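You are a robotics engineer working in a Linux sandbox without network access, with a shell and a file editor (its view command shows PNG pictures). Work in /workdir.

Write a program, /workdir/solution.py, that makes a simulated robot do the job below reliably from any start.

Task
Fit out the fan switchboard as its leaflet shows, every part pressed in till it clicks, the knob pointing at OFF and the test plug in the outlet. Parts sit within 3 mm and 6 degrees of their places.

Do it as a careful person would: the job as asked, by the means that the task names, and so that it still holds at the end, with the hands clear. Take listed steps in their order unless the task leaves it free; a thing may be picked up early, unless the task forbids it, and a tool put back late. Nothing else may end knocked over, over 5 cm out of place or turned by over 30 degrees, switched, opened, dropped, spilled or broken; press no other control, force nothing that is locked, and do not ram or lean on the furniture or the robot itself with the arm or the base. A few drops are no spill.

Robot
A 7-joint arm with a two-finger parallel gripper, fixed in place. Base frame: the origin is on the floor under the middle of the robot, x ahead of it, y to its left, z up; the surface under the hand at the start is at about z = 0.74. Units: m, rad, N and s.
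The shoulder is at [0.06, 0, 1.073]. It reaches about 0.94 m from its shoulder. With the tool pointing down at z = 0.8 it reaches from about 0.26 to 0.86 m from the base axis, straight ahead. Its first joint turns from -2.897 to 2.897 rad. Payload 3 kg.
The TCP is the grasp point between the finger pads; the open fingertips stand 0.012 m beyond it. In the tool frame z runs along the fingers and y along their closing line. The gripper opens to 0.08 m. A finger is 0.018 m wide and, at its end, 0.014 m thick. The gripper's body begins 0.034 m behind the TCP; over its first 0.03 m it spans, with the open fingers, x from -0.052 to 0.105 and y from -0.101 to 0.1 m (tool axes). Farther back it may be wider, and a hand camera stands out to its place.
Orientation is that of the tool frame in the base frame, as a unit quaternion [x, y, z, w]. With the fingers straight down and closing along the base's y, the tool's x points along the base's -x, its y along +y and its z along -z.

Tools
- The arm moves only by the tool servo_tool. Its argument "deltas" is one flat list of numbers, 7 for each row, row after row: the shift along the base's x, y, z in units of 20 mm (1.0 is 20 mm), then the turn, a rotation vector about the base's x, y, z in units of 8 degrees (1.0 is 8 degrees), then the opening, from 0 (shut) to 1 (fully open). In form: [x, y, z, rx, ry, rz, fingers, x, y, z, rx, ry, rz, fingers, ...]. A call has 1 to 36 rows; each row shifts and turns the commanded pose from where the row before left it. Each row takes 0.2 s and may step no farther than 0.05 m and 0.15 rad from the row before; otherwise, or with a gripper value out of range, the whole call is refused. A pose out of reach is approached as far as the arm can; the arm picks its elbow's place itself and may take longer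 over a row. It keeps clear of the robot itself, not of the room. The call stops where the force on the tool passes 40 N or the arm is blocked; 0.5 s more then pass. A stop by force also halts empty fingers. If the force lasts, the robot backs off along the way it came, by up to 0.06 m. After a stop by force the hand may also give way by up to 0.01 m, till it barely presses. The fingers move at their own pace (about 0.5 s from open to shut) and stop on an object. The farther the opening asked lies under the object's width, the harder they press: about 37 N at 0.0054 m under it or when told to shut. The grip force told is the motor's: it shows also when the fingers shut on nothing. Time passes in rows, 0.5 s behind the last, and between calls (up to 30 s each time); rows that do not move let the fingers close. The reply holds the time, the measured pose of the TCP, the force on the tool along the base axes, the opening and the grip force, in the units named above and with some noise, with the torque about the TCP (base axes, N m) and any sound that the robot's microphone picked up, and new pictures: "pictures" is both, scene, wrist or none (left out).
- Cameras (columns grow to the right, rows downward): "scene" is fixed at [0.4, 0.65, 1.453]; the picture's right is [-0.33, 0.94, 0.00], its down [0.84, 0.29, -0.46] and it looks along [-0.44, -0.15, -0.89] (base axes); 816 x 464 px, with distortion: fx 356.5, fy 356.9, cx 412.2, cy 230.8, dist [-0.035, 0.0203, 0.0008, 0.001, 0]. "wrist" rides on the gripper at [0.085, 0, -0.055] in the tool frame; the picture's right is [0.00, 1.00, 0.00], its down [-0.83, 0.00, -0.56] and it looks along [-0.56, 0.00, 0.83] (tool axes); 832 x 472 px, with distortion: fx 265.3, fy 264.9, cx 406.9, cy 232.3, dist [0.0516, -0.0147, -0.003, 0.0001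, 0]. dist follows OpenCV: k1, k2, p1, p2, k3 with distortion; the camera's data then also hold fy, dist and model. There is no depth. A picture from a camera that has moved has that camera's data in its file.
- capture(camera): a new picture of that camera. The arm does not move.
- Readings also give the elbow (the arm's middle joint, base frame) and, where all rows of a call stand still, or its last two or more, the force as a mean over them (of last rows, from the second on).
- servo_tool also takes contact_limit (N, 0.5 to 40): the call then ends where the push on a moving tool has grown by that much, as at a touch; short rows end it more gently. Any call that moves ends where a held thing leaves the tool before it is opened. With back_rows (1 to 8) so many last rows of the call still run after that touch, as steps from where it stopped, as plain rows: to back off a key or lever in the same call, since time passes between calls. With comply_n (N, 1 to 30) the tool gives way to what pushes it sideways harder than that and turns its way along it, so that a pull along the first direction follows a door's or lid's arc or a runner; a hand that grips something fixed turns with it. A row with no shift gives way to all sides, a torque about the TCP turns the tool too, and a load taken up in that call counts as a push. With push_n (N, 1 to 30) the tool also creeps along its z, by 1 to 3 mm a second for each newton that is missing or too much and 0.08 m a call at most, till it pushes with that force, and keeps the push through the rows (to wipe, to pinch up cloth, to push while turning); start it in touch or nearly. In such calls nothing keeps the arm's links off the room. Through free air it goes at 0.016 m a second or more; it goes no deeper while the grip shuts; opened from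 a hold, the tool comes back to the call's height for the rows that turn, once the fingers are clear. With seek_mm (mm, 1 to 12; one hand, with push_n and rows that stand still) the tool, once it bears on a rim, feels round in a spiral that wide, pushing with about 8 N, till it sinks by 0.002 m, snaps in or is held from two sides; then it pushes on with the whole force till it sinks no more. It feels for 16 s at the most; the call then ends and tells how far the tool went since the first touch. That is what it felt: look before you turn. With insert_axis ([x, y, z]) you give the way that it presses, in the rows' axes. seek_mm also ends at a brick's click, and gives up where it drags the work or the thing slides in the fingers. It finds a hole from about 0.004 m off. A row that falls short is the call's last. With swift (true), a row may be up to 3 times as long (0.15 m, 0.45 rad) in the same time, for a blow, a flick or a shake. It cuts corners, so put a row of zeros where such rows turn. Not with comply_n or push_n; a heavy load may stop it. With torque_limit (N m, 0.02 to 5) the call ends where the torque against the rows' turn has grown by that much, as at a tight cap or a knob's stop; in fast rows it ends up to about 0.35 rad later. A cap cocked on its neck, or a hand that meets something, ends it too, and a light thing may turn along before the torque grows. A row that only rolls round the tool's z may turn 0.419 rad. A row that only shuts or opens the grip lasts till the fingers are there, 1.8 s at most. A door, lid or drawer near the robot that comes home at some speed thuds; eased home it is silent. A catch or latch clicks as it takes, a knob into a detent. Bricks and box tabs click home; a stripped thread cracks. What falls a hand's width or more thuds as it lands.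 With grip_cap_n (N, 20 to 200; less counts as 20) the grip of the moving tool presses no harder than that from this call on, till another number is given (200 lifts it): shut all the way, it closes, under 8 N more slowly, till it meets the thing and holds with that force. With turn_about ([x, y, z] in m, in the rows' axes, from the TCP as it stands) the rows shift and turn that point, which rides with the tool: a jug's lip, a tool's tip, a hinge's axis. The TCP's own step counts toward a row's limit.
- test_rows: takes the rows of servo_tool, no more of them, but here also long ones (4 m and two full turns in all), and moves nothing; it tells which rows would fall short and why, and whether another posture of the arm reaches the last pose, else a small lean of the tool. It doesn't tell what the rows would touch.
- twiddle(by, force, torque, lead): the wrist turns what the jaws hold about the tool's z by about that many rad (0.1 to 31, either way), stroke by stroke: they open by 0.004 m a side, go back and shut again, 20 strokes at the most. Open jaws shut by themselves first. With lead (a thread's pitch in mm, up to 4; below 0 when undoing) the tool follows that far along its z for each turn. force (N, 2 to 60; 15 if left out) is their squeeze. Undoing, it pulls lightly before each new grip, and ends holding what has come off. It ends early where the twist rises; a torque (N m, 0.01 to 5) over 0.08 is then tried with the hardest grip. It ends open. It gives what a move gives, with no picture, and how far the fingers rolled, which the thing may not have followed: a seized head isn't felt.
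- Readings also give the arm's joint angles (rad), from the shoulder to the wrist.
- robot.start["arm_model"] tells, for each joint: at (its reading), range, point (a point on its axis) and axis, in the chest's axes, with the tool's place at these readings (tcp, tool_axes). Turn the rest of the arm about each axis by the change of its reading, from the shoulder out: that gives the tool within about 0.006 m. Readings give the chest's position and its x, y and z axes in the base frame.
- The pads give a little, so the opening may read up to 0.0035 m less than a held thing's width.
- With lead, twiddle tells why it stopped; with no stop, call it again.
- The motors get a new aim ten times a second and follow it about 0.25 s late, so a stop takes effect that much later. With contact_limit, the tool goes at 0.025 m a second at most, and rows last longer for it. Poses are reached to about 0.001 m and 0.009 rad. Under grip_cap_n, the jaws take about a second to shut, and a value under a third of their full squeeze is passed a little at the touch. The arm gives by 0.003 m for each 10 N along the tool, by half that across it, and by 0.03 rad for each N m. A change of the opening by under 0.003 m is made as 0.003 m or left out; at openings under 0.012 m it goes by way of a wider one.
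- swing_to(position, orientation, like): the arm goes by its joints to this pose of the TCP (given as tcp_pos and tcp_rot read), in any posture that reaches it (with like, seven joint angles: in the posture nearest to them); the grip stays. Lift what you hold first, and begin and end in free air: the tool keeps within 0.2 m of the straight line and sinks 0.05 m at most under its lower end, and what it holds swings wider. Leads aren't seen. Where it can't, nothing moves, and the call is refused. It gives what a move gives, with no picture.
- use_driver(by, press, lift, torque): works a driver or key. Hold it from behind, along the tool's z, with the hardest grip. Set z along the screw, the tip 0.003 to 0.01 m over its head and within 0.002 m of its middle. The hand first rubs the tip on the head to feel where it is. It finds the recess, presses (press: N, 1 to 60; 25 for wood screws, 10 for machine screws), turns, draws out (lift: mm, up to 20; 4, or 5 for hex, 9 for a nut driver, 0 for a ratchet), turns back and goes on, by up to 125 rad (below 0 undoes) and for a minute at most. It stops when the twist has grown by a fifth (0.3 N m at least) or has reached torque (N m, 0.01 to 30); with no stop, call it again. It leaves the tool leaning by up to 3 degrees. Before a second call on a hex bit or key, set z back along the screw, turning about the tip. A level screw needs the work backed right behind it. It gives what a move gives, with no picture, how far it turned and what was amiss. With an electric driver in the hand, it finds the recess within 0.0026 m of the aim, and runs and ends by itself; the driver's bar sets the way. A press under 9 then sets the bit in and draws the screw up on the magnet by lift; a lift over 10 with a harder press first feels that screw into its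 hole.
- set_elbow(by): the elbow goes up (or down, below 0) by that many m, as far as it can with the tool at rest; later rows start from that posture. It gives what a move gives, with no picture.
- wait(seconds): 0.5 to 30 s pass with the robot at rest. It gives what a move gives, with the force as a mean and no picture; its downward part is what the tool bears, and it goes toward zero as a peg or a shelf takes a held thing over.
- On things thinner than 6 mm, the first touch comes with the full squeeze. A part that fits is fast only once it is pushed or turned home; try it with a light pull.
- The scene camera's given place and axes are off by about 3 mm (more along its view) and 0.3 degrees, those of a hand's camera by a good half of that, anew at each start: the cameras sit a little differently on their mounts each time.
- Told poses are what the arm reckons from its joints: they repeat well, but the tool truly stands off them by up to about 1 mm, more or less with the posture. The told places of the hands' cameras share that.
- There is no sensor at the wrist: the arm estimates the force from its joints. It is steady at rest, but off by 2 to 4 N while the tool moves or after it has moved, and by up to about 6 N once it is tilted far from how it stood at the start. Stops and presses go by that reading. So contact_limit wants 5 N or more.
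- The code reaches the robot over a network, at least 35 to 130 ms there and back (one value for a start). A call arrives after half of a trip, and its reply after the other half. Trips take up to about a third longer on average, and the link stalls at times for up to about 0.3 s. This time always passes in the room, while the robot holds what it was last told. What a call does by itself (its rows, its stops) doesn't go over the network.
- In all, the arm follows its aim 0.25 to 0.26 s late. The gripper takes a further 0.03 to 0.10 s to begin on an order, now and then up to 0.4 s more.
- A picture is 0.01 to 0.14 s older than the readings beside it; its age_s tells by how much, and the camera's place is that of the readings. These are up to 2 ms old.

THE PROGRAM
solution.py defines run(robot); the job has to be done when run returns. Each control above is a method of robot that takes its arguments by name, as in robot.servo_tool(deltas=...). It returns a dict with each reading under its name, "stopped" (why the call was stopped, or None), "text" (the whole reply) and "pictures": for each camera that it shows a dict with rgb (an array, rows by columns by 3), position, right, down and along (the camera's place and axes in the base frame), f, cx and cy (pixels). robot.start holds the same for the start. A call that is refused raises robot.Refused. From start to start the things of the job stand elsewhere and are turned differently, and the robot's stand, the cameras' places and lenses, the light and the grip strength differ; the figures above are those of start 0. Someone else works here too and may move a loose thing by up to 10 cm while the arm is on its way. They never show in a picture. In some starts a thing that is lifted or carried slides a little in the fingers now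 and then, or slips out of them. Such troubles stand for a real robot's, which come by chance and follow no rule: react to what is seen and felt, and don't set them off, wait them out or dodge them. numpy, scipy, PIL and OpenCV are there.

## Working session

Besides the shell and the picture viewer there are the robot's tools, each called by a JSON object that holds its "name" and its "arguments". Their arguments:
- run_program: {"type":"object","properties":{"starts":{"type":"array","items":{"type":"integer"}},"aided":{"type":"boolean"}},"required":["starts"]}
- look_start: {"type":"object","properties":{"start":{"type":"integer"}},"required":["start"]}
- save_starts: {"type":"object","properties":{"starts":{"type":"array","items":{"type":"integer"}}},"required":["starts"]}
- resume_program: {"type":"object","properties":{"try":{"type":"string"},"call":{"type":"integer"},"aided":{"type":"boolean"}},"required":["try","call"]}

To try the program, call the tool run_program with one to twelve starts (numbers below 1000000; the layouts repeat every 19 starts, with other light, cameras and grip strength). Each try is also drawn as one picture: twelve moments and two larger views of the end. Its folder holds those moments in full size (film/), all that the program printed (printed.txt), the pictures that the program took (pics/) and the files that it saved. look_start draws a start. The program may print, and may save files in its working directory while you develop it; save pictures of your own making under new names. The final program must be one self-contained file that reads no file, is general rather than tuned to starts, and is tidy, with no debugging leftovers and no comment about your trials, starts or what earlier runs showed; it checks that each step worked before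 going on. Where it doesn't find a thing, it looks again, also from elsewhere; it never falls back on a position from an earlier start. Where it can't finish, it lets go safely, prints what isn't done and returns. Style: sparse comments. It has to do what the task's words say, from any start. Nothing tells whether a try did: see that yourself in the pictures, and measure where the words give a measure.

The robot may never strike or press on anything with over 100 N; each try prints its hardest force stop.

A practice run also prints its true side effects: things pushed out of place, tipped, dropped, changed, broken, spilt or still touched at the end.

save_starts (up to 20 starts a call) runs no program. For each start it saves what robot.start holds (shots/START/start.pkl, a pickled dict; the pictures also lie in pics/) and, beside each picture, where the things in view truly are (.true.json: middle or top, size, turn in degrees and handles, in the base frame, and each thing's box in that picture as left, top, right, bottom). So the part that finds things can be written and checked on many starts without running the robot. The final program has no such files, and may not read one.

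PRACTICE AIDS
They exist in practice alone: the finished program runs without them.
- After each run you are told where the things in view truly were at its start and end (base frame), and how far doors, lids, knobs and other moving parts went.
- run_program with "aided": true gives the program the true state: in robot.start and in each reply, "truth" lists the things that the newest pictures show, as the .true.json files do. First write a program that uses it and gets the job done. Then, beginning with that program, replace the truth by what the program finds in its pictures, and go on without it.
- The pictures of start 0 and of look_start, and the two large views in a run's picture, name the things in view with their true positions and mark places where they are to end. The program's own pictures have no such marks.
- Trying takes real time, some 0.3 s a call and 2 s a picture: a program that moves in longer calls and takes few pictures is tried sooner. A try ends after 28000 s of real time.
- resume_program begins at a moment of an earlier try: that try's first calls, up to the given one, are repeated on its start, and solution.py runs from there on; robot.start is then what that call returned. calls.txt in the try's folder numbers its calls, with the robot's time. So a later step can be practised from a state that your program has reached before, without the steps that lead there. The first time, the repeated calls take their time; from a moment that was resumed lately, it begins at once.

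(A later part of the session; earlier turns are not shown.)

View /workdir/v/a.png

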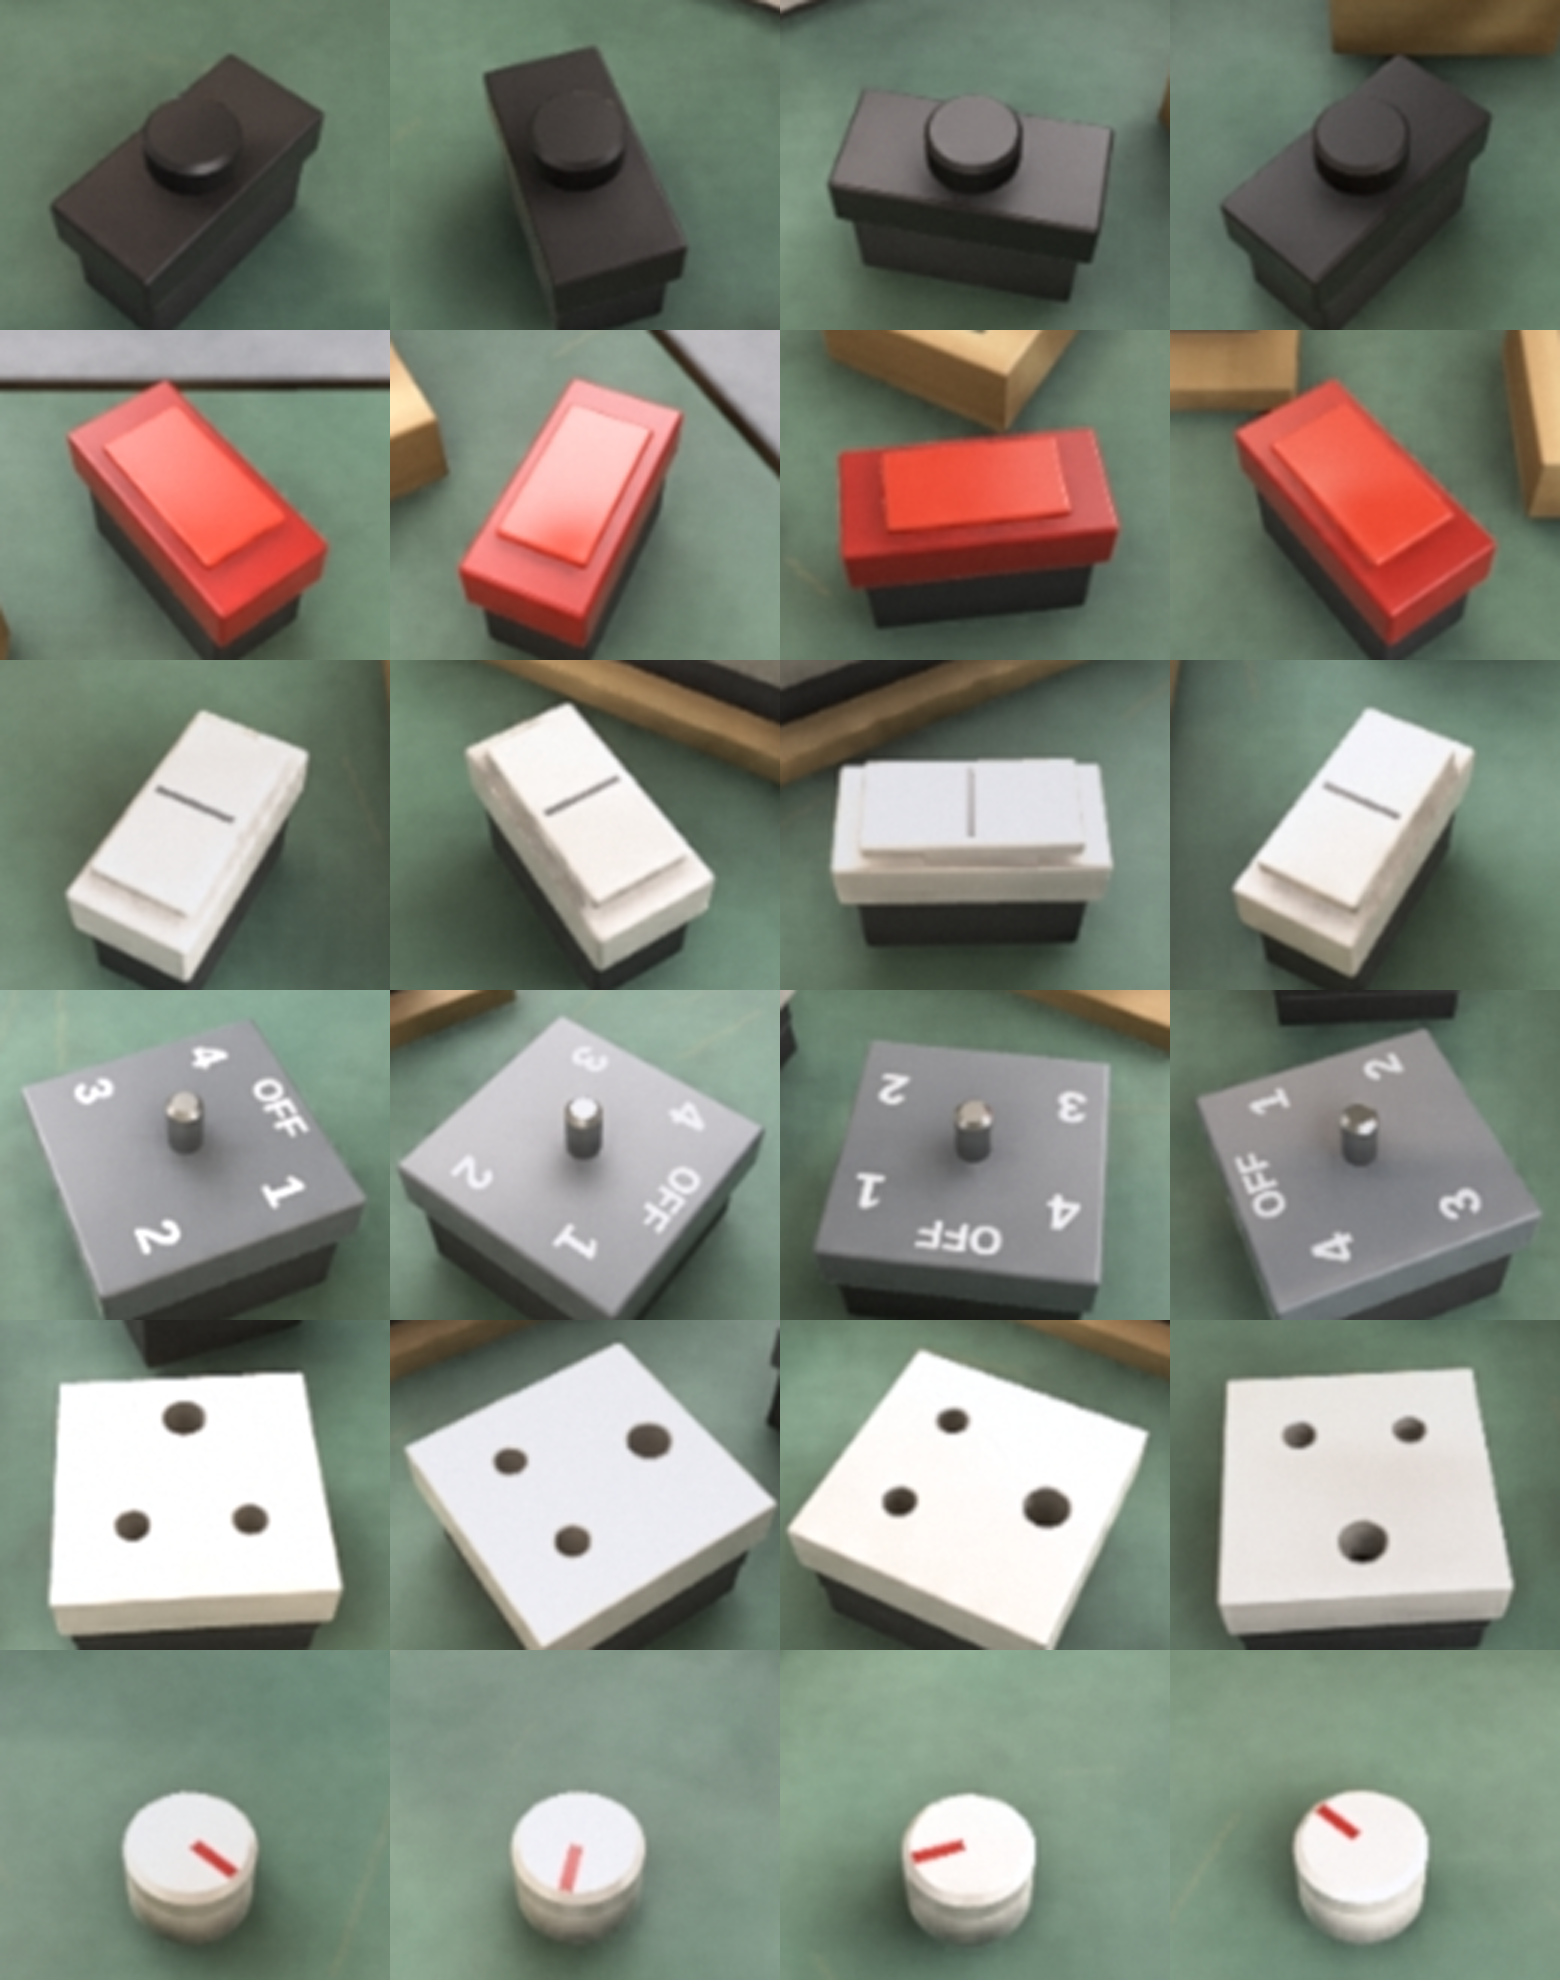

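View /workdir/v/b.png

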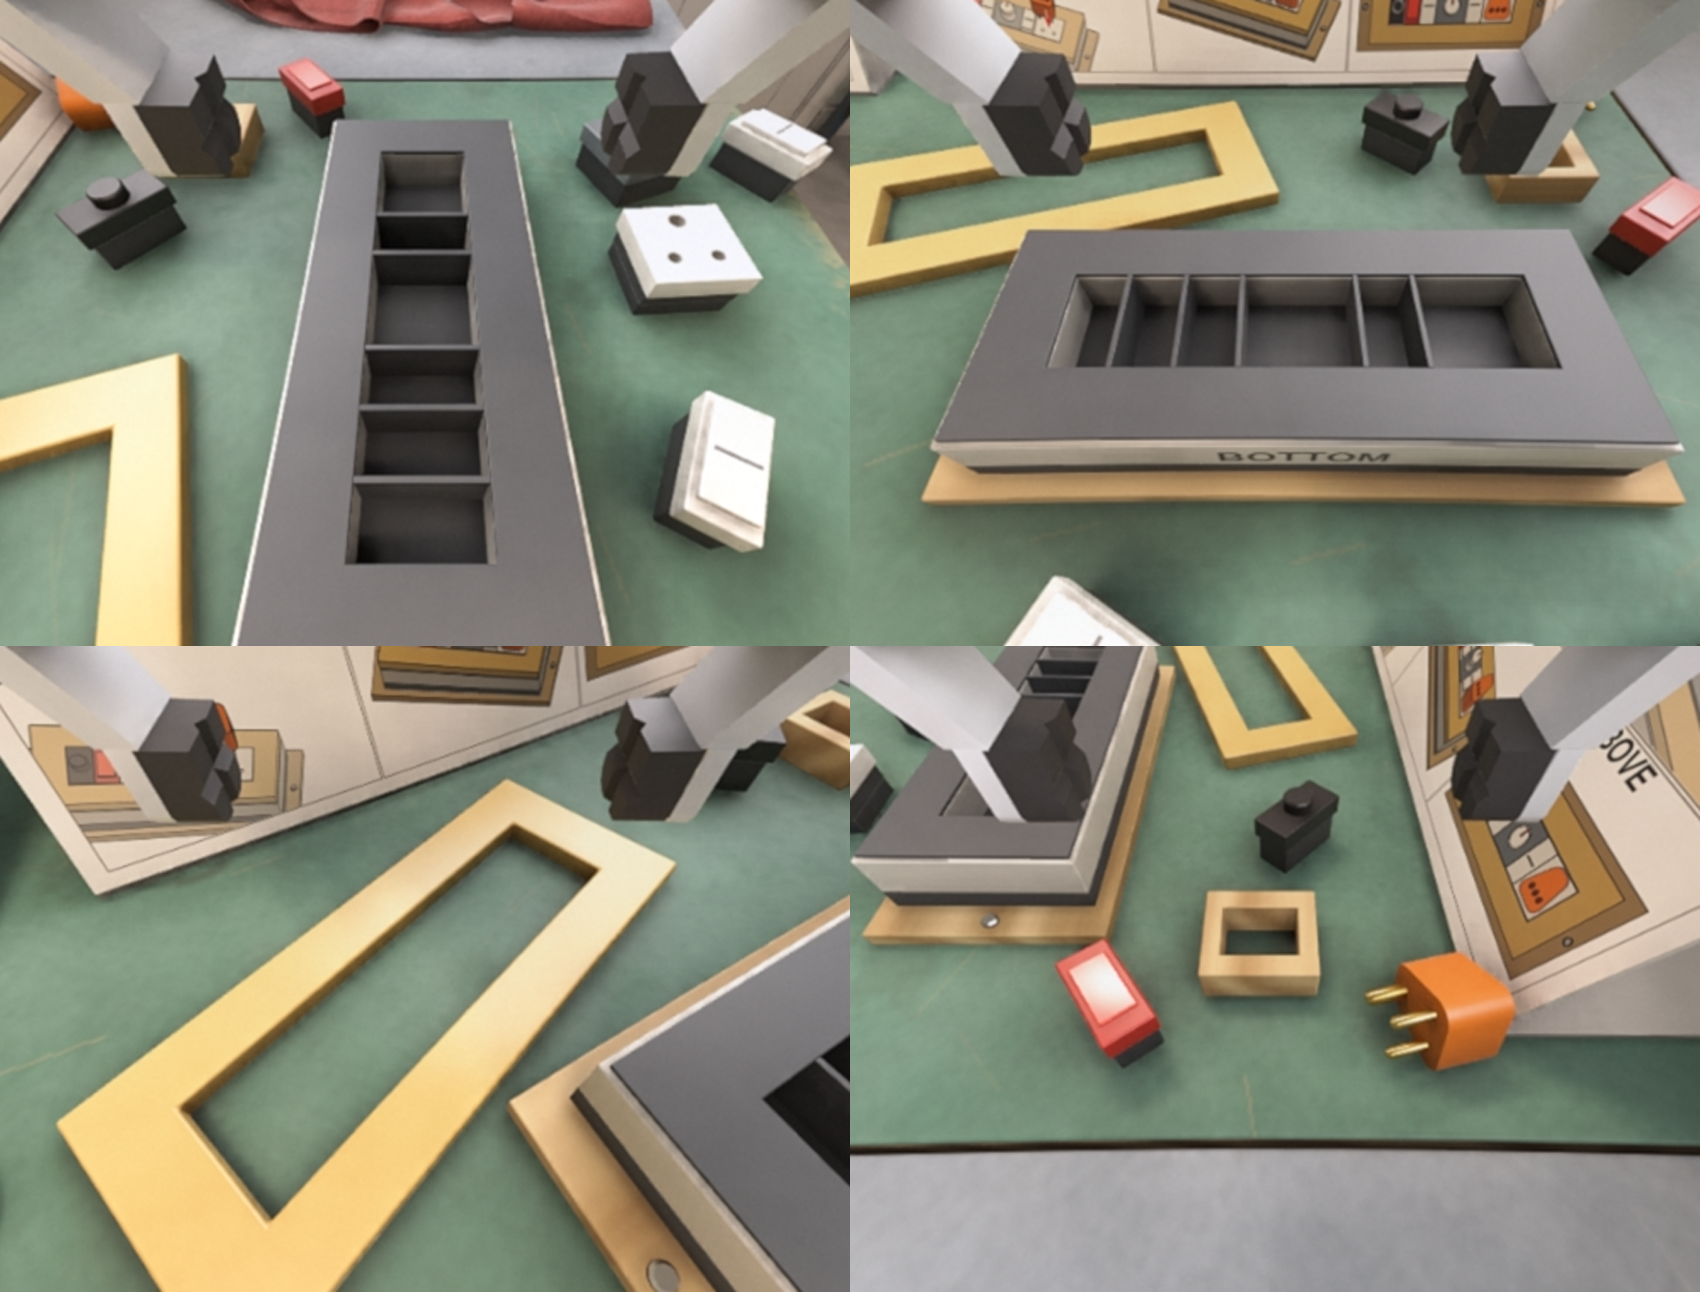

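```bash
cd /workdir; cat > dev/tools.py <<'EOF'
import numpy as np, cv2, pickle
from scipy.spatial.transform import Rotation as Rot
def load(f): return pickle.load(open(f,'rb'))
def camT(p):
    T=np.eye(4); M=np.column_stack([p['right'],p['down'],p['along']]); u,_,vt=np.linalg.svd(M); T[:3,:3]=u@vt; T[:3,3]=p['position']; return T
def proj(p,P,T=None):
    T=camT(p) if T is None else T
    q=(P-T[:3,3])@T[:3,:3]; x=q[...,0]/q[...,2]; y=q[...,1]/q[...,2]
    k1,k2,p1,p2,k3=p['dist']; r2=x*x+y*y; g=1+r2*(k1+r2*(k2+r2*k3))
    return np.stack([p['f']*(x*g+2*p1*x*y+p2*(r2+2*x*x))+p['cx'],p['fy']*(y*g+p1*(r2+2*y*y)+2*p2*x*y)+p['cy']],-1)
def rect(p,c,z,w,h,res,yaw=0):
    xs=(np.arange(int(w/res))+.5)*res-w/2; ys=h/2-(np.arange(int(h/res))+.5)*res
    X,Y=np.meshgrid(xs,ys); cs,sn=np.cos(yaw),np.sin(yaw)
    P=np.stack([c[0]+cs*X-sn*Y,c[1]+sn*X+cs*Y,np.full_like(X,z)],-1)
    uv=proj(p,P).astype(np.float32)
    return cv2.remap(p['rgb'],uv[...,0],uv[...,1],cv2.INTER_CUBIC)
EOF
python3 -c "
import sys; sys.path.insert(0,'dev')
from tools import *
ps=[load(f'runs/003_start0/board{k}.pkl') for k in range(11)]
for z in np.arange(0.770,0.792,0.001):
    ims=[rect(p,[0.225,0.465],z,0.2,0.08,0.0005).astype(np.float32).mean(2) for p in ps]
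    g=[np.hypot(cv2.Sobel(i,-1,1,0),cv2.Sobel(i,-1,0,1)) for i in ims]
    print(round(z,3), round(float((np.mean(g,0)**2).mean()),1),end='; ')
"
python3 -c "
import sys; sys.path.insert(0,'dev')
from tools import *
p=load('runs/003_start0/board4.pkl'); q=load('runs/003_start0/board5.pkl'); r=load('runs/003_start0/plug_0.pkl')
a=cv2.resize(p['rgb'][::-1,::-1,::-1][190:370,215:440],None,fx=4,fy=4,interpolation=cv2.INTER_CUBIC)
b=cv2.resize(q['rgb'][::-1,::-1,::-1][150:330,215:440],None,fx=4,fy=4,interpolation=cv2.INTER_CUBIC)
cv2.imwrite('v/a.png',np.hstack([a,b]))
"
```

```text
0.77 1216.2; 0.771 1277.5; 0.772 1337.5; 0.773 1393.3; 0.774 1474.1; 0.775 1574.6; 0.776 1667.7; 0.777 1687.9; 0.778 1621.7; 0.779 1534.0; 0.78 1405.2; 0.781 1314.6; 0.782 1237.2; 0.783 1171.0; 0.784 1109.3; 0.785 1063.0; 0.786 1030.1; 0.787 1005.7; 0.788 986.5; 0.789 969.9; 0.79 958.1; 0.791 950.1; 0.792 946.8; 
```

View /workdir/v/a.png

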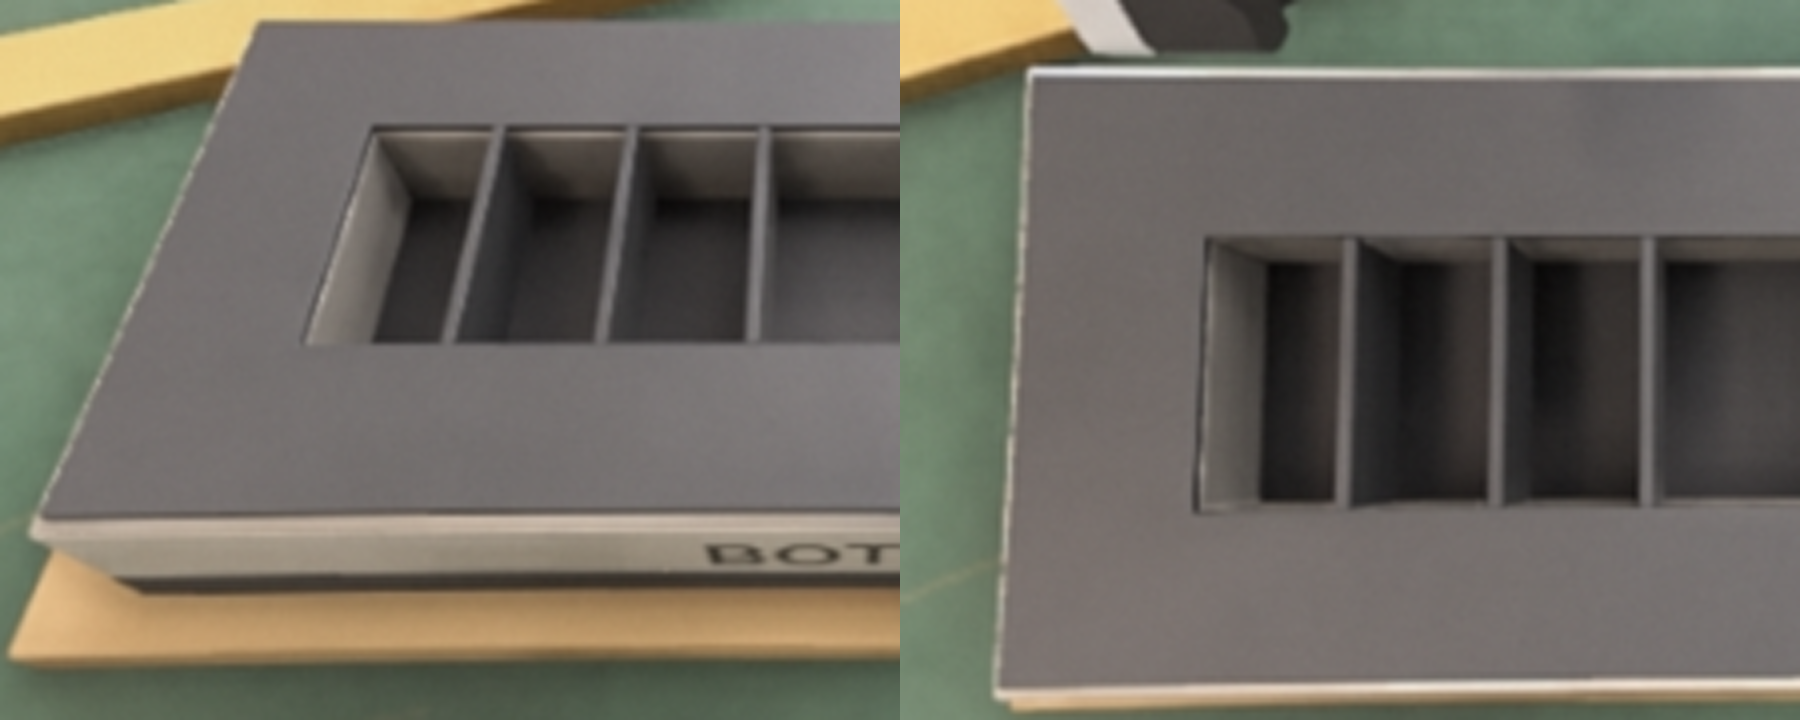

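```bash
cd /workdir; cat > dev/core0.py <<'EOF'
import numpy as np, cv2, pickle
from scipy.spatial.transform import Rotation as Rot
from tools import *
MM=1e-3
def pose(p=(0,0,0),rv=(0,0,0)):
    T=np.eye(4); T[:3,:3]=Rot.from_rotvec(rv).as_matrix(); T[:3,3]=p; return T
def ap(T,P): return P@T[:3,:3].T+T[:3,3]
def rectp(w,h,x=0,y=0): return np.array([[w,h],[-w,h],[-w,-h],[w,-h]])/2+[x,y]
def circ(d,x=0,y=0,n=24):
    a=np.arange(n)*2*np.pi/n; return np.c_[np.cos(a),np.sin(a)]*d/2+[x,y]
class Shape:
    def __init__(s,step=2.03): s.solids=[]; s.rows=[]; s.step=step; s.tags=[]
    def edge(s,a,b,n1,n2,sil=0,tag=''):
        a=np.array(a,float);b=np.array(b,float); L=np.linalg.norm(b-a); m=min(1.0,L/3); k=max(1,int((L-2*m)/s.step+.5))
        for t in (m+(L-2*m)*(np.arange(k)+.5)/k)/L:
            s.rows.append(np.r_[(a+(b-a)*t)*MM,(b-a)/L,n1,n2,sil]); s.tags.append(tag)
    def ring(s,poly,z,tag='',n=(0,0,1)):
        for a,b in zip(poly,np.roll(poly,-1,0)): s.edge([*a,z],[*b,z],n,n,tag=tag)
    def prism(s,poly,z0,z1,smooth=False,tag='',top=True,bottom=True,sides=True):
        d=np.roll(poly,-1,0)-poly; n=np.c_[d[:,1],-d[:,0],0*d[:,0]]; n/=np.linalg.norm(n,axis=1)[:,None]
        s.solids.append((np.vstack([n,[0,0,1],[0,0,-1]]),np.r_[(n[:,:2]*poly).sum(1),z1,-z0]*MM))
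        for i,(a,b) in enumerate(zip(poly,np.roll(poly,-1,0))):
            if top: s.edge([*a,z1],[*b,z1],n[i],[0,0,1],tag=tag+'t')
            if bottom: s.edge([*a,z0],[*b,z0],n[i],[0,0,-1],tag=tag+'b')
            if sides: s.edge([*a,z0],[*a,z1],n[i],n[i-1],int(smooth),tag=tag+'s')
    def done(s):
        r=np.array(s.rows); s.P,s.t,s.n1,s.n2,s.sil=r[:,:3],r[:,3:6],r[:,6:9],r[:,9:12],r[:,12]>0; return s
    def hidden(s,P,eye):
        out=np.zeros(len(P),bool); D=eye-P
        for n,o in s.solids:
            g=P@n.T-o+1e-4; r=D@n.T
            with np.errstate(divide='ignore',invalid='ignore'): t=-g/r
            lo=np.where(r<0,t,0).max(1); hi=np.where(r>0,t,1).min(1)
            out|=np.maximum(lo,0)<np.minimum(hi,1)
        return out
    def visible(s,eye):
        D=eye-s.P; D/=np.linalg.norm(D,axis=1)[:,None]
        a=(D*s.n1).sum(1); b=(D*s.n2).sum(1)
        ok=np.where(s.sil,a*b<0,(a>0)|(b>0))
        return ok&~s.hidden(s.P,eye)
def prep(p):
    if 'F' not in p: p['F']=cv2.GaussianBlur(np.log(p['rgb'].astype(np.float32)+40)*100,(0,0),0.5)
    return p['F']
def measure(p,uv,n,R):
    F=prep(p); s=np.arange(-R-1,R+1.01,0.25); t=np.c_[-n[:,1],n[:,0]]
    prof=0
    for k in (-1.3,0,1.3):
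        q=(uv[:,None]+k*t[:,None]+s[None,:,None]*n[:,None]).astype(np.float32)
        prof=prof+cv2.remap(F,q[...,0],q[...,1],cv2.INTER_CUBIC,borderMode=cv2.BORDER_REPLICATE)/3
    g=np.linalg.norm(prof[:,4:]-prof[:,:-4],axis=2); s=s[2:-2]
    pk=(g[:,1:-1]>=g[:,:-2])&(g[:,1:-1]>g[:,2:])
    sc=np.where(pk,np.sqrt(g[:,1:-1])*np.exp(-.5*(s[1:-1]/(0.6*R))**2),0); j=sc.argmax(1)+1; i=np.arange(len(j))
    a,b,c=g[i,j-1],g[i,j],g[i,j+1]
    off=s[j]+0.25*np.clip(0.5*(a-c)/np.minimum(a-2*b+c,-1e-6),-.5,.5)
    return off,np.where(sc.max(1)>0,b,0)
def fingermask(p,uv):
    return (uv[:,0]>5)&(uv[:,0]<826)&(uv[:,1]>5)&(uv[:,1]<466)&~((uv[:,1]>300)&(np.abs(uv[:,0]-407)>100))
def bundle(items,x0,prior,Rs=(4,3,2,1.5,1.2,1.2,1.2),verbose=True,mask=fingermask):
    """items(x) -> list of (shape,T,pic,camT)"""
    x=np.array(x0,float); x0=x.copy(); prior=np.array(prior,float)
    for R in Rs:
        obs=[]
        for sh,T,p,C in items(x):
            eye=ap(np.linalg.inv(T),C[:3,3]); idx=np.nonzero(sh.visible(eye))[0]
            uv=proj(p,ap(T,sh.P[idx]),C); d=proj(p,ap(T,sh.P[idx]+sh.t[idx]*1e-4),C)-uv
            ok=mask(p,uv); idx,uv,d=idx[ok],uv[ok],d[ok]
            n=np.c_[-d[:,1],d[:,0]]/np.linalg.norm(d,axis=1)[:,None]
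            if len(idx)==0: obs.append((idx,uv,n,np.zeros(0))); continue
            off,g=measure(p,uv,n,R)
            obs.append((idx,uv+off[:,None]*n,n,np.clip((g-2)/10,0,1)))
        def res(x): return np.concatenate([((proj(p,ap(T,sh.P[o[0]]),C)-o[1])*o[2]).sum(1) for (sh,T,p,C),o in zip(items(x),obs)])
        w0=np.concatenate([o[3] for o in obs]); r=res(x); J=np.column_stack([(res(x+e*1e-4)-r)/1e-4 for e in np.eye(len(x))])
        dx=np.zeros(len(x))
        for _ in range(6):
            w=w0/(1+((r+J@dx)/(0.3*R))**2)
            H=(J.T*w)@J+np.diag(1/prior**2)
            dx=-np.linalg.solve(H,(J.T*w)@r+(x-x0)/prior**2)
        x+=dx
    r=res(x)
    if verbose: print('n',len(r),'med',np.median(np.abs(r[w0>.5])).round(3),'frac',np.mean((w0>.3)&(np.abs(r)<.6)).round(2))
    return x,obs
def draw(sh,T,p,C,z=4,pad=12,mask=fingermask):
    eye=ap(np.linalg.inv(T),C[:3,3]); uv=proj(p,ap(T,sh.P[sh.visible(eye)]),C); uv=uv[mask(p,uv)]
    lo=np.maximum(uv.min(0).astype(int)-pad,0); hi=uv.max(0).astype(int)+pad
    im=cv2.resize(p['rgb'][lo[1]:hi[1],lo[0]:hi[0],::-1],None,fx=z,fy=z,interpolation=cv2.INTER_CUBIC)
    for u in (uv-lo+.5)*z-.5: cv2.circle(im,(int(u[0]*16),int(u[1]*16)),16,(255,0,255),-1,cv2.LINE_AA,4)
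    return im[::-1,::-1]
def tile(ims,cols):
    h=max(i.shape[0] for i in ims); w=max(i.shape[1] for i in ims); rows=-(-len(ims)//cols)
    o=np.zeros((rows*h,cols*w,3),np.uint8)
    for k,i in enumerate(ims): o[k//cols*h:k//cols*h+i.shape[0],k%cols*w:k%cols*w+i.shape[1]]=i
    return o
EOF
cat > dev/fitboard.py <<'EOF'
from core0 import *
ps=[load(f'../runs/003_start0/board{k}.pkl') for k in range(11)]
im=np.mean([rect(p,[0.225,0.465],0.7767,0.26,0.12,0.0002).astype(np.float32) for p in ps[1:10:2]],0)
cv2.imwrite('../v/a.png',im[:,:,::-1])
g=im.mean(2); gx=np.abs(np.gradient(g[250:350].mean(0))); gy=np.abs(np.gradient(g[:,500:800].mean(1)))
from scipy.signal import find_peaks
print([round(225-130+(i+.5)*.2,1) for i in find_peaks(gx,height=1)[0]])
print([round(465+60-(i+.5)*.2,1) for i in find_peaks(gy,height=1)[0]])
EOF
cd dev; python3 fitboard.py
```

```text
[np.float64(113.7), np.float64(114.7), np.float64(116.9), np.float64(141.7), np.float64(142.7), np.float64(143.5), np.float64(144.3), np.float64(145.7), np.float64(146.7), np.float64(147.3), np.float64(148.1), np.float64(148.5), np.float64(150.7), np.float64(153.9), np.float64(163.5), np.float64(165.7), np.float64(167.1), np.float64(186.9), np.float64(189.1), np.float64(190.1), np.float64(210.5), np.float64(212.5), np.float64(214.1), np.float64(257.3), np.float64(259.7), np.float64(260.9), np.float64(280.7), np.float64(283.3), np.float64(284.1), np.float64(317.3), np.float64(324.5), np.float64(325.1), np.float64(326.1), np.float64(326.7), np.float64(328.3), np.float64(329.5)]
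[np.float64(513.1), np.float64(511.1), np.float64(485.7), np.float64(483.1), np.float64(481.9), np.float64(445.9), np.float64(444.3), np.float64(441.9), np.float64(416.9), np.float64(414.9)][ WARN:0@0.945] global loadsave.cpp:1063 imwrite_ Unsupported depth image for selected encoder is fallbacked to CV_8U.
```

```bash
cd /workdir/dev; cat > fitboard.py <<'EOF'
from core0 import *
np.set_printoptions(precision=2,suppress=True,linewidth=150)
ps=[load(f'../runs/003_start0/board{k}.pkl') for k in range(11)]
def board(pitch,div,bw,L,W,bl):
    s=Shape(2.53)
    s.ring(rectp(L,W),0,'outer')
    up=[0,0,1]
    for k in (-3,-2,-1,1,2):
        for e in (-1,1): s.edge([k*pitch+e*div/2,-18,0],[k*pitch+e*div/2,18,0],up,up,tag='div')
    s.ring(rectp(bl,bw),0,'inner')
    return s.done()
def items(x):
    sh=board(*x[12:18]); T=pose(np.array([0.235,0.464,0.777])+x[:3]*MM,x[3:6]*1e-2); E=pose(x[6:9]*MM,x[9:12]*1e-2)
    return [(sh,T,p,camT(p)@E) for p in ps]
x0=np.r_[np.zeros(12),23.5,2,41.5,235,95,186]
x,obs=bundle(items,x0,[10]*18)
print(x)
it=items(x)
cv2.imwrite('../v/a.png',tile([draw(*it[k],z=3) for k in (0,4,5,7)],2))
np.save('E0.npy',x[6:12])
for (sh,T,p,C),o in zip(it,obs):
    r=((proj(p,ap(T,sh.P[o[0]]),C)-o[1])*o[2]).sum(1); tg=np.array(sh.tags)[o[0]]
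    print({t:round(float(np.median(np.abs(r[tg==t]))),2) for t in set(tg)})
EOF
python3 fitboard.py
```

```text
n 5895 med 0.225 frac 0.84
[  0.48   0.66   1.97  -0.31   0.24   0.49  -0.99   0.72  -0.74  -0.2    0.26  -0.3   23.2    2.32  42.75 237.52  93.47 184.09]
{np.str_('div'): 0.24, np.str_('inner'): 0.26, np.str_('outer'): 0.25}
{np.str_('div'): 0.09, np.str_('inner'): 0.28, np.str_('outer'): 0.12}
{np.str_('div'): 0.3, np.str_('inner'): 0.26, np.str_('outer'): 0.75}
{np.str_('div'): 0.4, np.str_('inner'): 0.23, np.str_('outer'): 0.13}
{np.str_('div'): 0.18, np.str_('inner'): 0.13, np.str_('outer'): 0.27}
{np.str_('div'): 0.14, np.str_('inner'): 0.38, np.str_('outer'): 0.39}
{np.str_('div'): 0.18, np.str_('inner'): 0.23, np.str_('outer'): 0.52}
{np.str_('div'): 0.13, np.str_('inner'): 0.37, np.str_('outer'): 0.15}
{np.str_('div'): 0.15, np.str_('inner'): 0.28, np.str_('outer'): 0.18}
{np.str_('div'): 0.17, np.str_('inner'): 0.38, np.str_('outer'): 0.17}
{np.str_('div'): 0.15, np.str_('inner'): 0.42, np.str_('outer'): 0.22}
```

View /workdir/v/a.png

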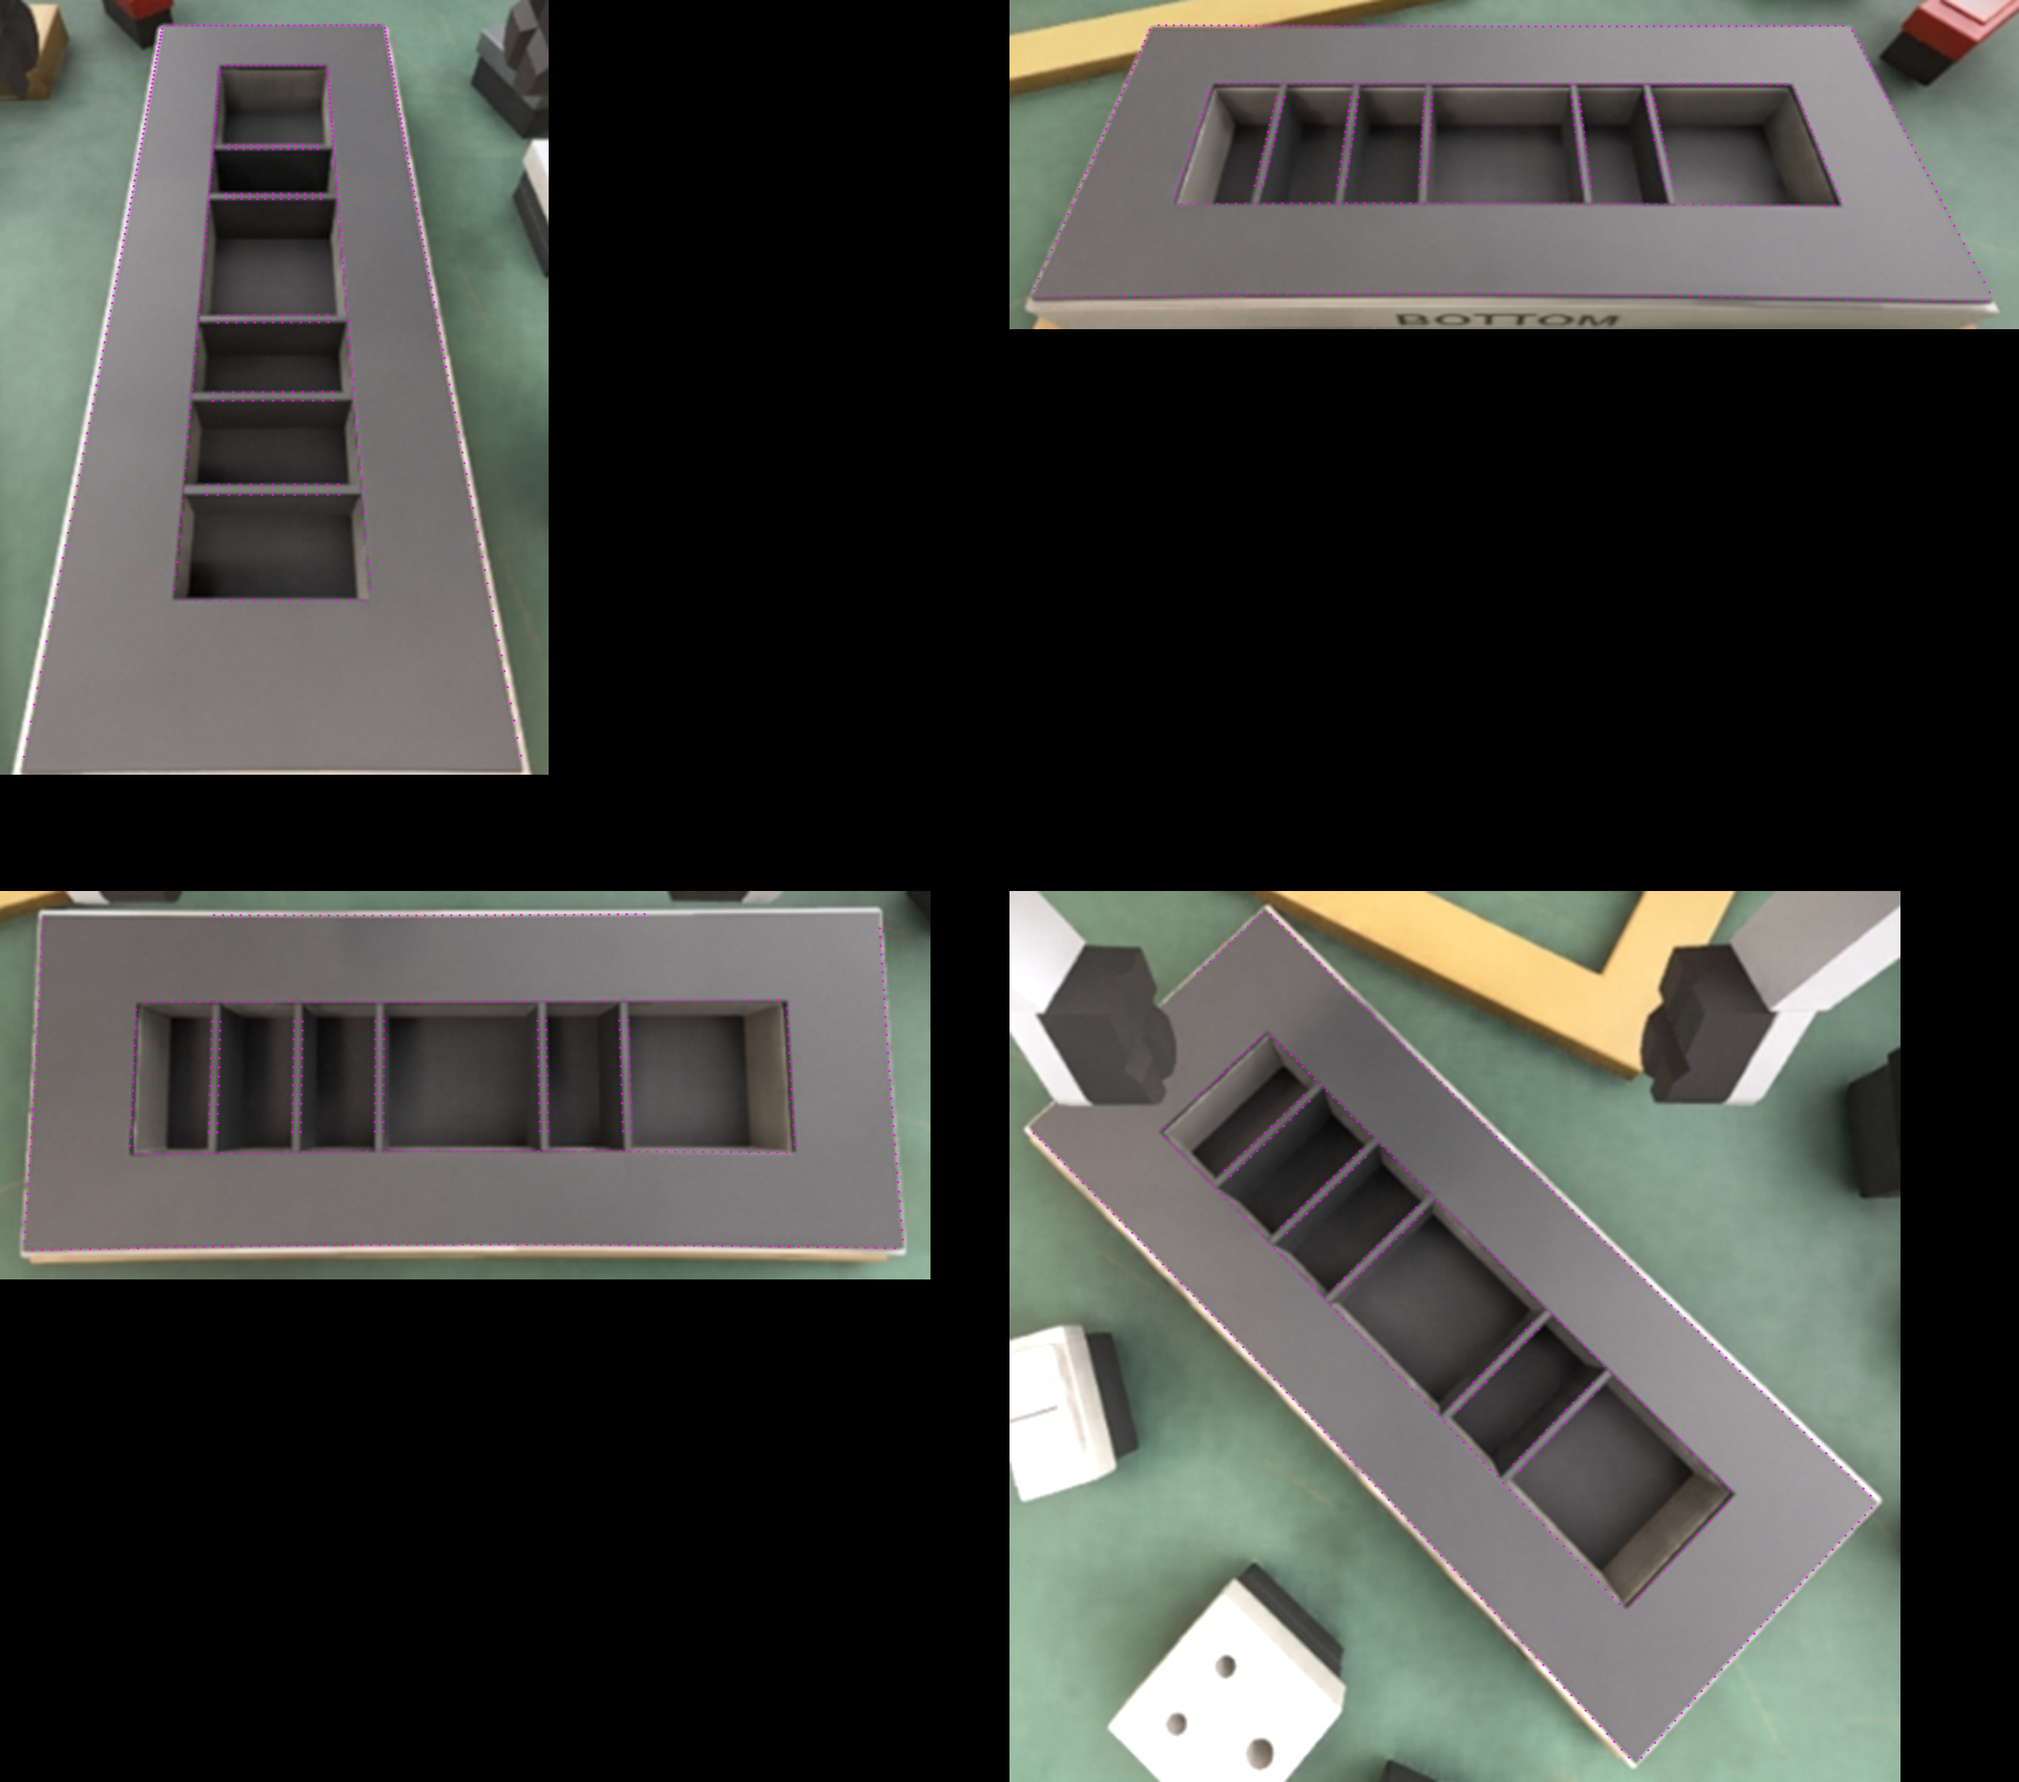

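```bash
cd /workdir/dev; cat > fitparts.py <<'EOF'
from core0 import *
import sys
np.set_printoptions(precision=2,suppress=True,linewidth=150)
D='../runs/003_start0/'
ps=[load(D+f'board{k}.pkl') for k in range(11)]
up=[0,0,1]
def board(pitch,div,bw,L,W,bl):
    s=Shape(3.53)
    s.ring(rectp(L,W),0,'outer')
    for k in (-3,-2,-1,1,2):
        for e in (-1,1): s.edge([k*pitch+e*div/2,-18,0],[k*pitch+e*div/2,18,0],up,up,tag='div')
    s.ring(rectp(bl,bw),0,'inner')
    return s.done()
def frame(L,W,l,w,h):
    s=Shape(3.53)
    s.prism(rectp(L,W),0,h); s.solids=[]
    s.ring(rectp(l,w),h)
    return s.done()
fs=[load(D+f'p6_{k}.pkl') for k in range(4)]
extra=[load(D+f'{n}.pkl') for n in ['p0_0','p0_1','p2_1','p2_2','p5_1','p5_2','p6_1','p7_1','p7_0','plug_0']]+[load('../runs/002_start0/top.pkl'),load('../runs/002_start0/top2.pkl')]
def items(x):
    sh=board(*x[12:18]); T=pose(np.array([0.235,0.464,0.778])+x[:3]*MM,x[3:6]*1e-2); E=pose(x[6:9]*MM,x[9:12]*1e-2)
    fr=frame(*x[22:27]); Tf=pose(np.array([0.101,0.578,0.74])+x[18:21]*MM,[0,0,np.radians(18)+x[21]*1e-2])
    return [(sh,T,p,camT(p)@E) for p in ps+extra]+[(fr,Tf,p,camT(p)@E) for p in fs+extra[-2:]]
x0=np.r_[np.zeros(12),23.1,2.2,42.5,236,93,183,0,0,0,0,235,95,186,47,10]
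x,obs=bundle(items,x0,[10]*27)
print(x[:6],x[6:12],x[12:18],x[18:22],x[22:])
np.save('E0.npy',x[6:12])
EOF
python3 fitparts.py
cat > fitparts2.py <<'EOF'
from core0 import *
np.set_printoptions(precision=2,suppress=True,linewidth=150)
D='../runs/003_start0/'
e=np.load('E0.npy'); E=pose(e[:3]*MM,e[3:]*1e-2)
up=[0,0,1]
def mod(bw,bl,hw,hl,z1,z2):
    s=Shape(); s.prism(rectp(bw,bl),0,z1,top=False); s.prism(rectp(hw,hl),z1,z2); return s
def fuse(*a): s=mod(*a[:6]); s.prism(circ(a[6]),a[5],a[7],True,bottom=False); return s.done()
def lamp(*a): s=mod(*a[:6]); s.prism(rectp(a[6],a[7]),a[5],a[8]); return s.done()
def switch(*a): s=mod(*a[:6]); s.prism(rectp(a[6],a[7]),a[5],a[8]); s.ring(rectp(a[9],a[10]),a[8]); return s.done()
def reg(*a): s=mod(*a[:6]); s.prism(circ(a[6],n=12),a[5],a[7],True); return s.done()
def outlet(*a):
    s=mod(*a[:6]); s.ring(circ(a[6],0,a[7],12),a[5])
    for e in (-1,1): s.ring(circ(a[8],e*a[9],a[10],10),a[5])
    return s.done()
def knob(d,h,d2,h2,w,y0,y1):
    s=Shape(); s.prism(circ(d),0,h,True,top=False); s.prism(circ(d2),h,h2,True,bottom=False); s.ring(rectp(w,y1-y0,0,(y0+y1)/2),h2); return s.done()
L=[(0,fuse,[19,38,22.4,45,20,29,15,36]),(1,lamp,[19,38,22.4,45,20,29,15,30,31]),(2,switch,[19,38,22.4,45,20,29,17,36,32,13,1]),(3,reg,[41,38,44.4,45,20,29,6,39]),(5,outlet,[41,38,44.4,45,20,29,7.5,14,5.5,9.5,-7]),(7,knob,[24,8,22,17.5,2.5,1,10])]
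ims=[]
for i,f,d in L:
    ps=[load(D+f'p{i}_{k}.pkl') for k in range(4)]
    t=load(D+'p0_0.pkl'); import json
    t=json.load(open('../shots/0/pics/000_scene.true.json'))['things'][i]
    def items(x):
        T=pose(np.array([*t['centre'][:2],0.74])+x[:3]*MM,[0,0,np.radians(t['yaw'])+x[3]*1e-2]); sh=f(*x[4:])
        return [(sh,T,p,camT(p)@E) for p in ps]
    x,obs=bundle(items,np.r_[0,0,0,0,d],[10]*(4+len(d)))
    print(f.__name__,x[:4],x[4:])
    ims+=[draw(*it,z=3,pad=5) for it in items(x)[1:]]
cv2.imwrite('../v/a.png',tile(ims,6))
EOF
python3 fitparts2.py
```

```text
n 8207 med 0.251 frac 0.78
[0.26 0.44 0.92 1.21 0.24 0.25] [-0.89  0.68  3.95 -0.19  0.19 -0.05] [ 22.56   2.28  41.65 231.05  90.98 177.28] [ 0.49 -0.94  8.68  0.23] [235.23  94.86 181.43  46.88  -0.03]
n 685 med 0.19 frac 0.77
fuse [ 0.31 -0.72 -0.8   0.33] [19.44 39.62 21.69 44.28 18.64 28.73 13.91 35.79]
n 823 med 0.277 frac 0.78
lamp [ 0.44 -0.21 -0.83 -0.55] [19.24 39.8  21.28 44.59 17.32 28.67 14.89 29.55 30.29]
n 916 med 0.207 frac 0.72
switch [ 0.18 -0.21 -0.86 -0.46] [19.52 39.73 22.09 45.28 18.22 28.56 18.09 36.29 32.54 14.12  1.3 ]
n 781 med 0.251 frac 0.82
reg [ 0.74 -0.22 -0.5   0.47] [41.5  40.02 43.91 44.75 17.8  28.59  5.77 37.62]
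n 783 med 0.179 frac 0.9
outlet [ 0.67 -0.73 -0.89 -0.43] [41.77 39.81 44.57 45.26 17.9  28.93  7.46 13.02  5.43  9.53 -9.02]Traceback (most recent call last):
  File "/workdir/dev/fitparts2.py", line 27, in <module>
    x,obs=bundle(items,np.r_[0,0,0,0,d],[10]*(4+len(d)))
          ~~~~~~^^^^^^^^^^^^^^^^^^^^^^^^^^^^^^^^^^^^^^^^
  File "/workdir/dev/core0.py", line 79, in bundle
    r=res(x)
  File "/workdir/dev/core0.py", line 71, in res
    def res(x): return np.concatenate([((proj(p,ap(T,sh.P[o[0]]),C)-o[1])*o[2]).sum(1) for (sh,T,p,C),o in zip(items(x),obs)])
                                                     ~~~~^^^^^^
IndexError: index 176 is out of bounds for axis 0 with size 176
```

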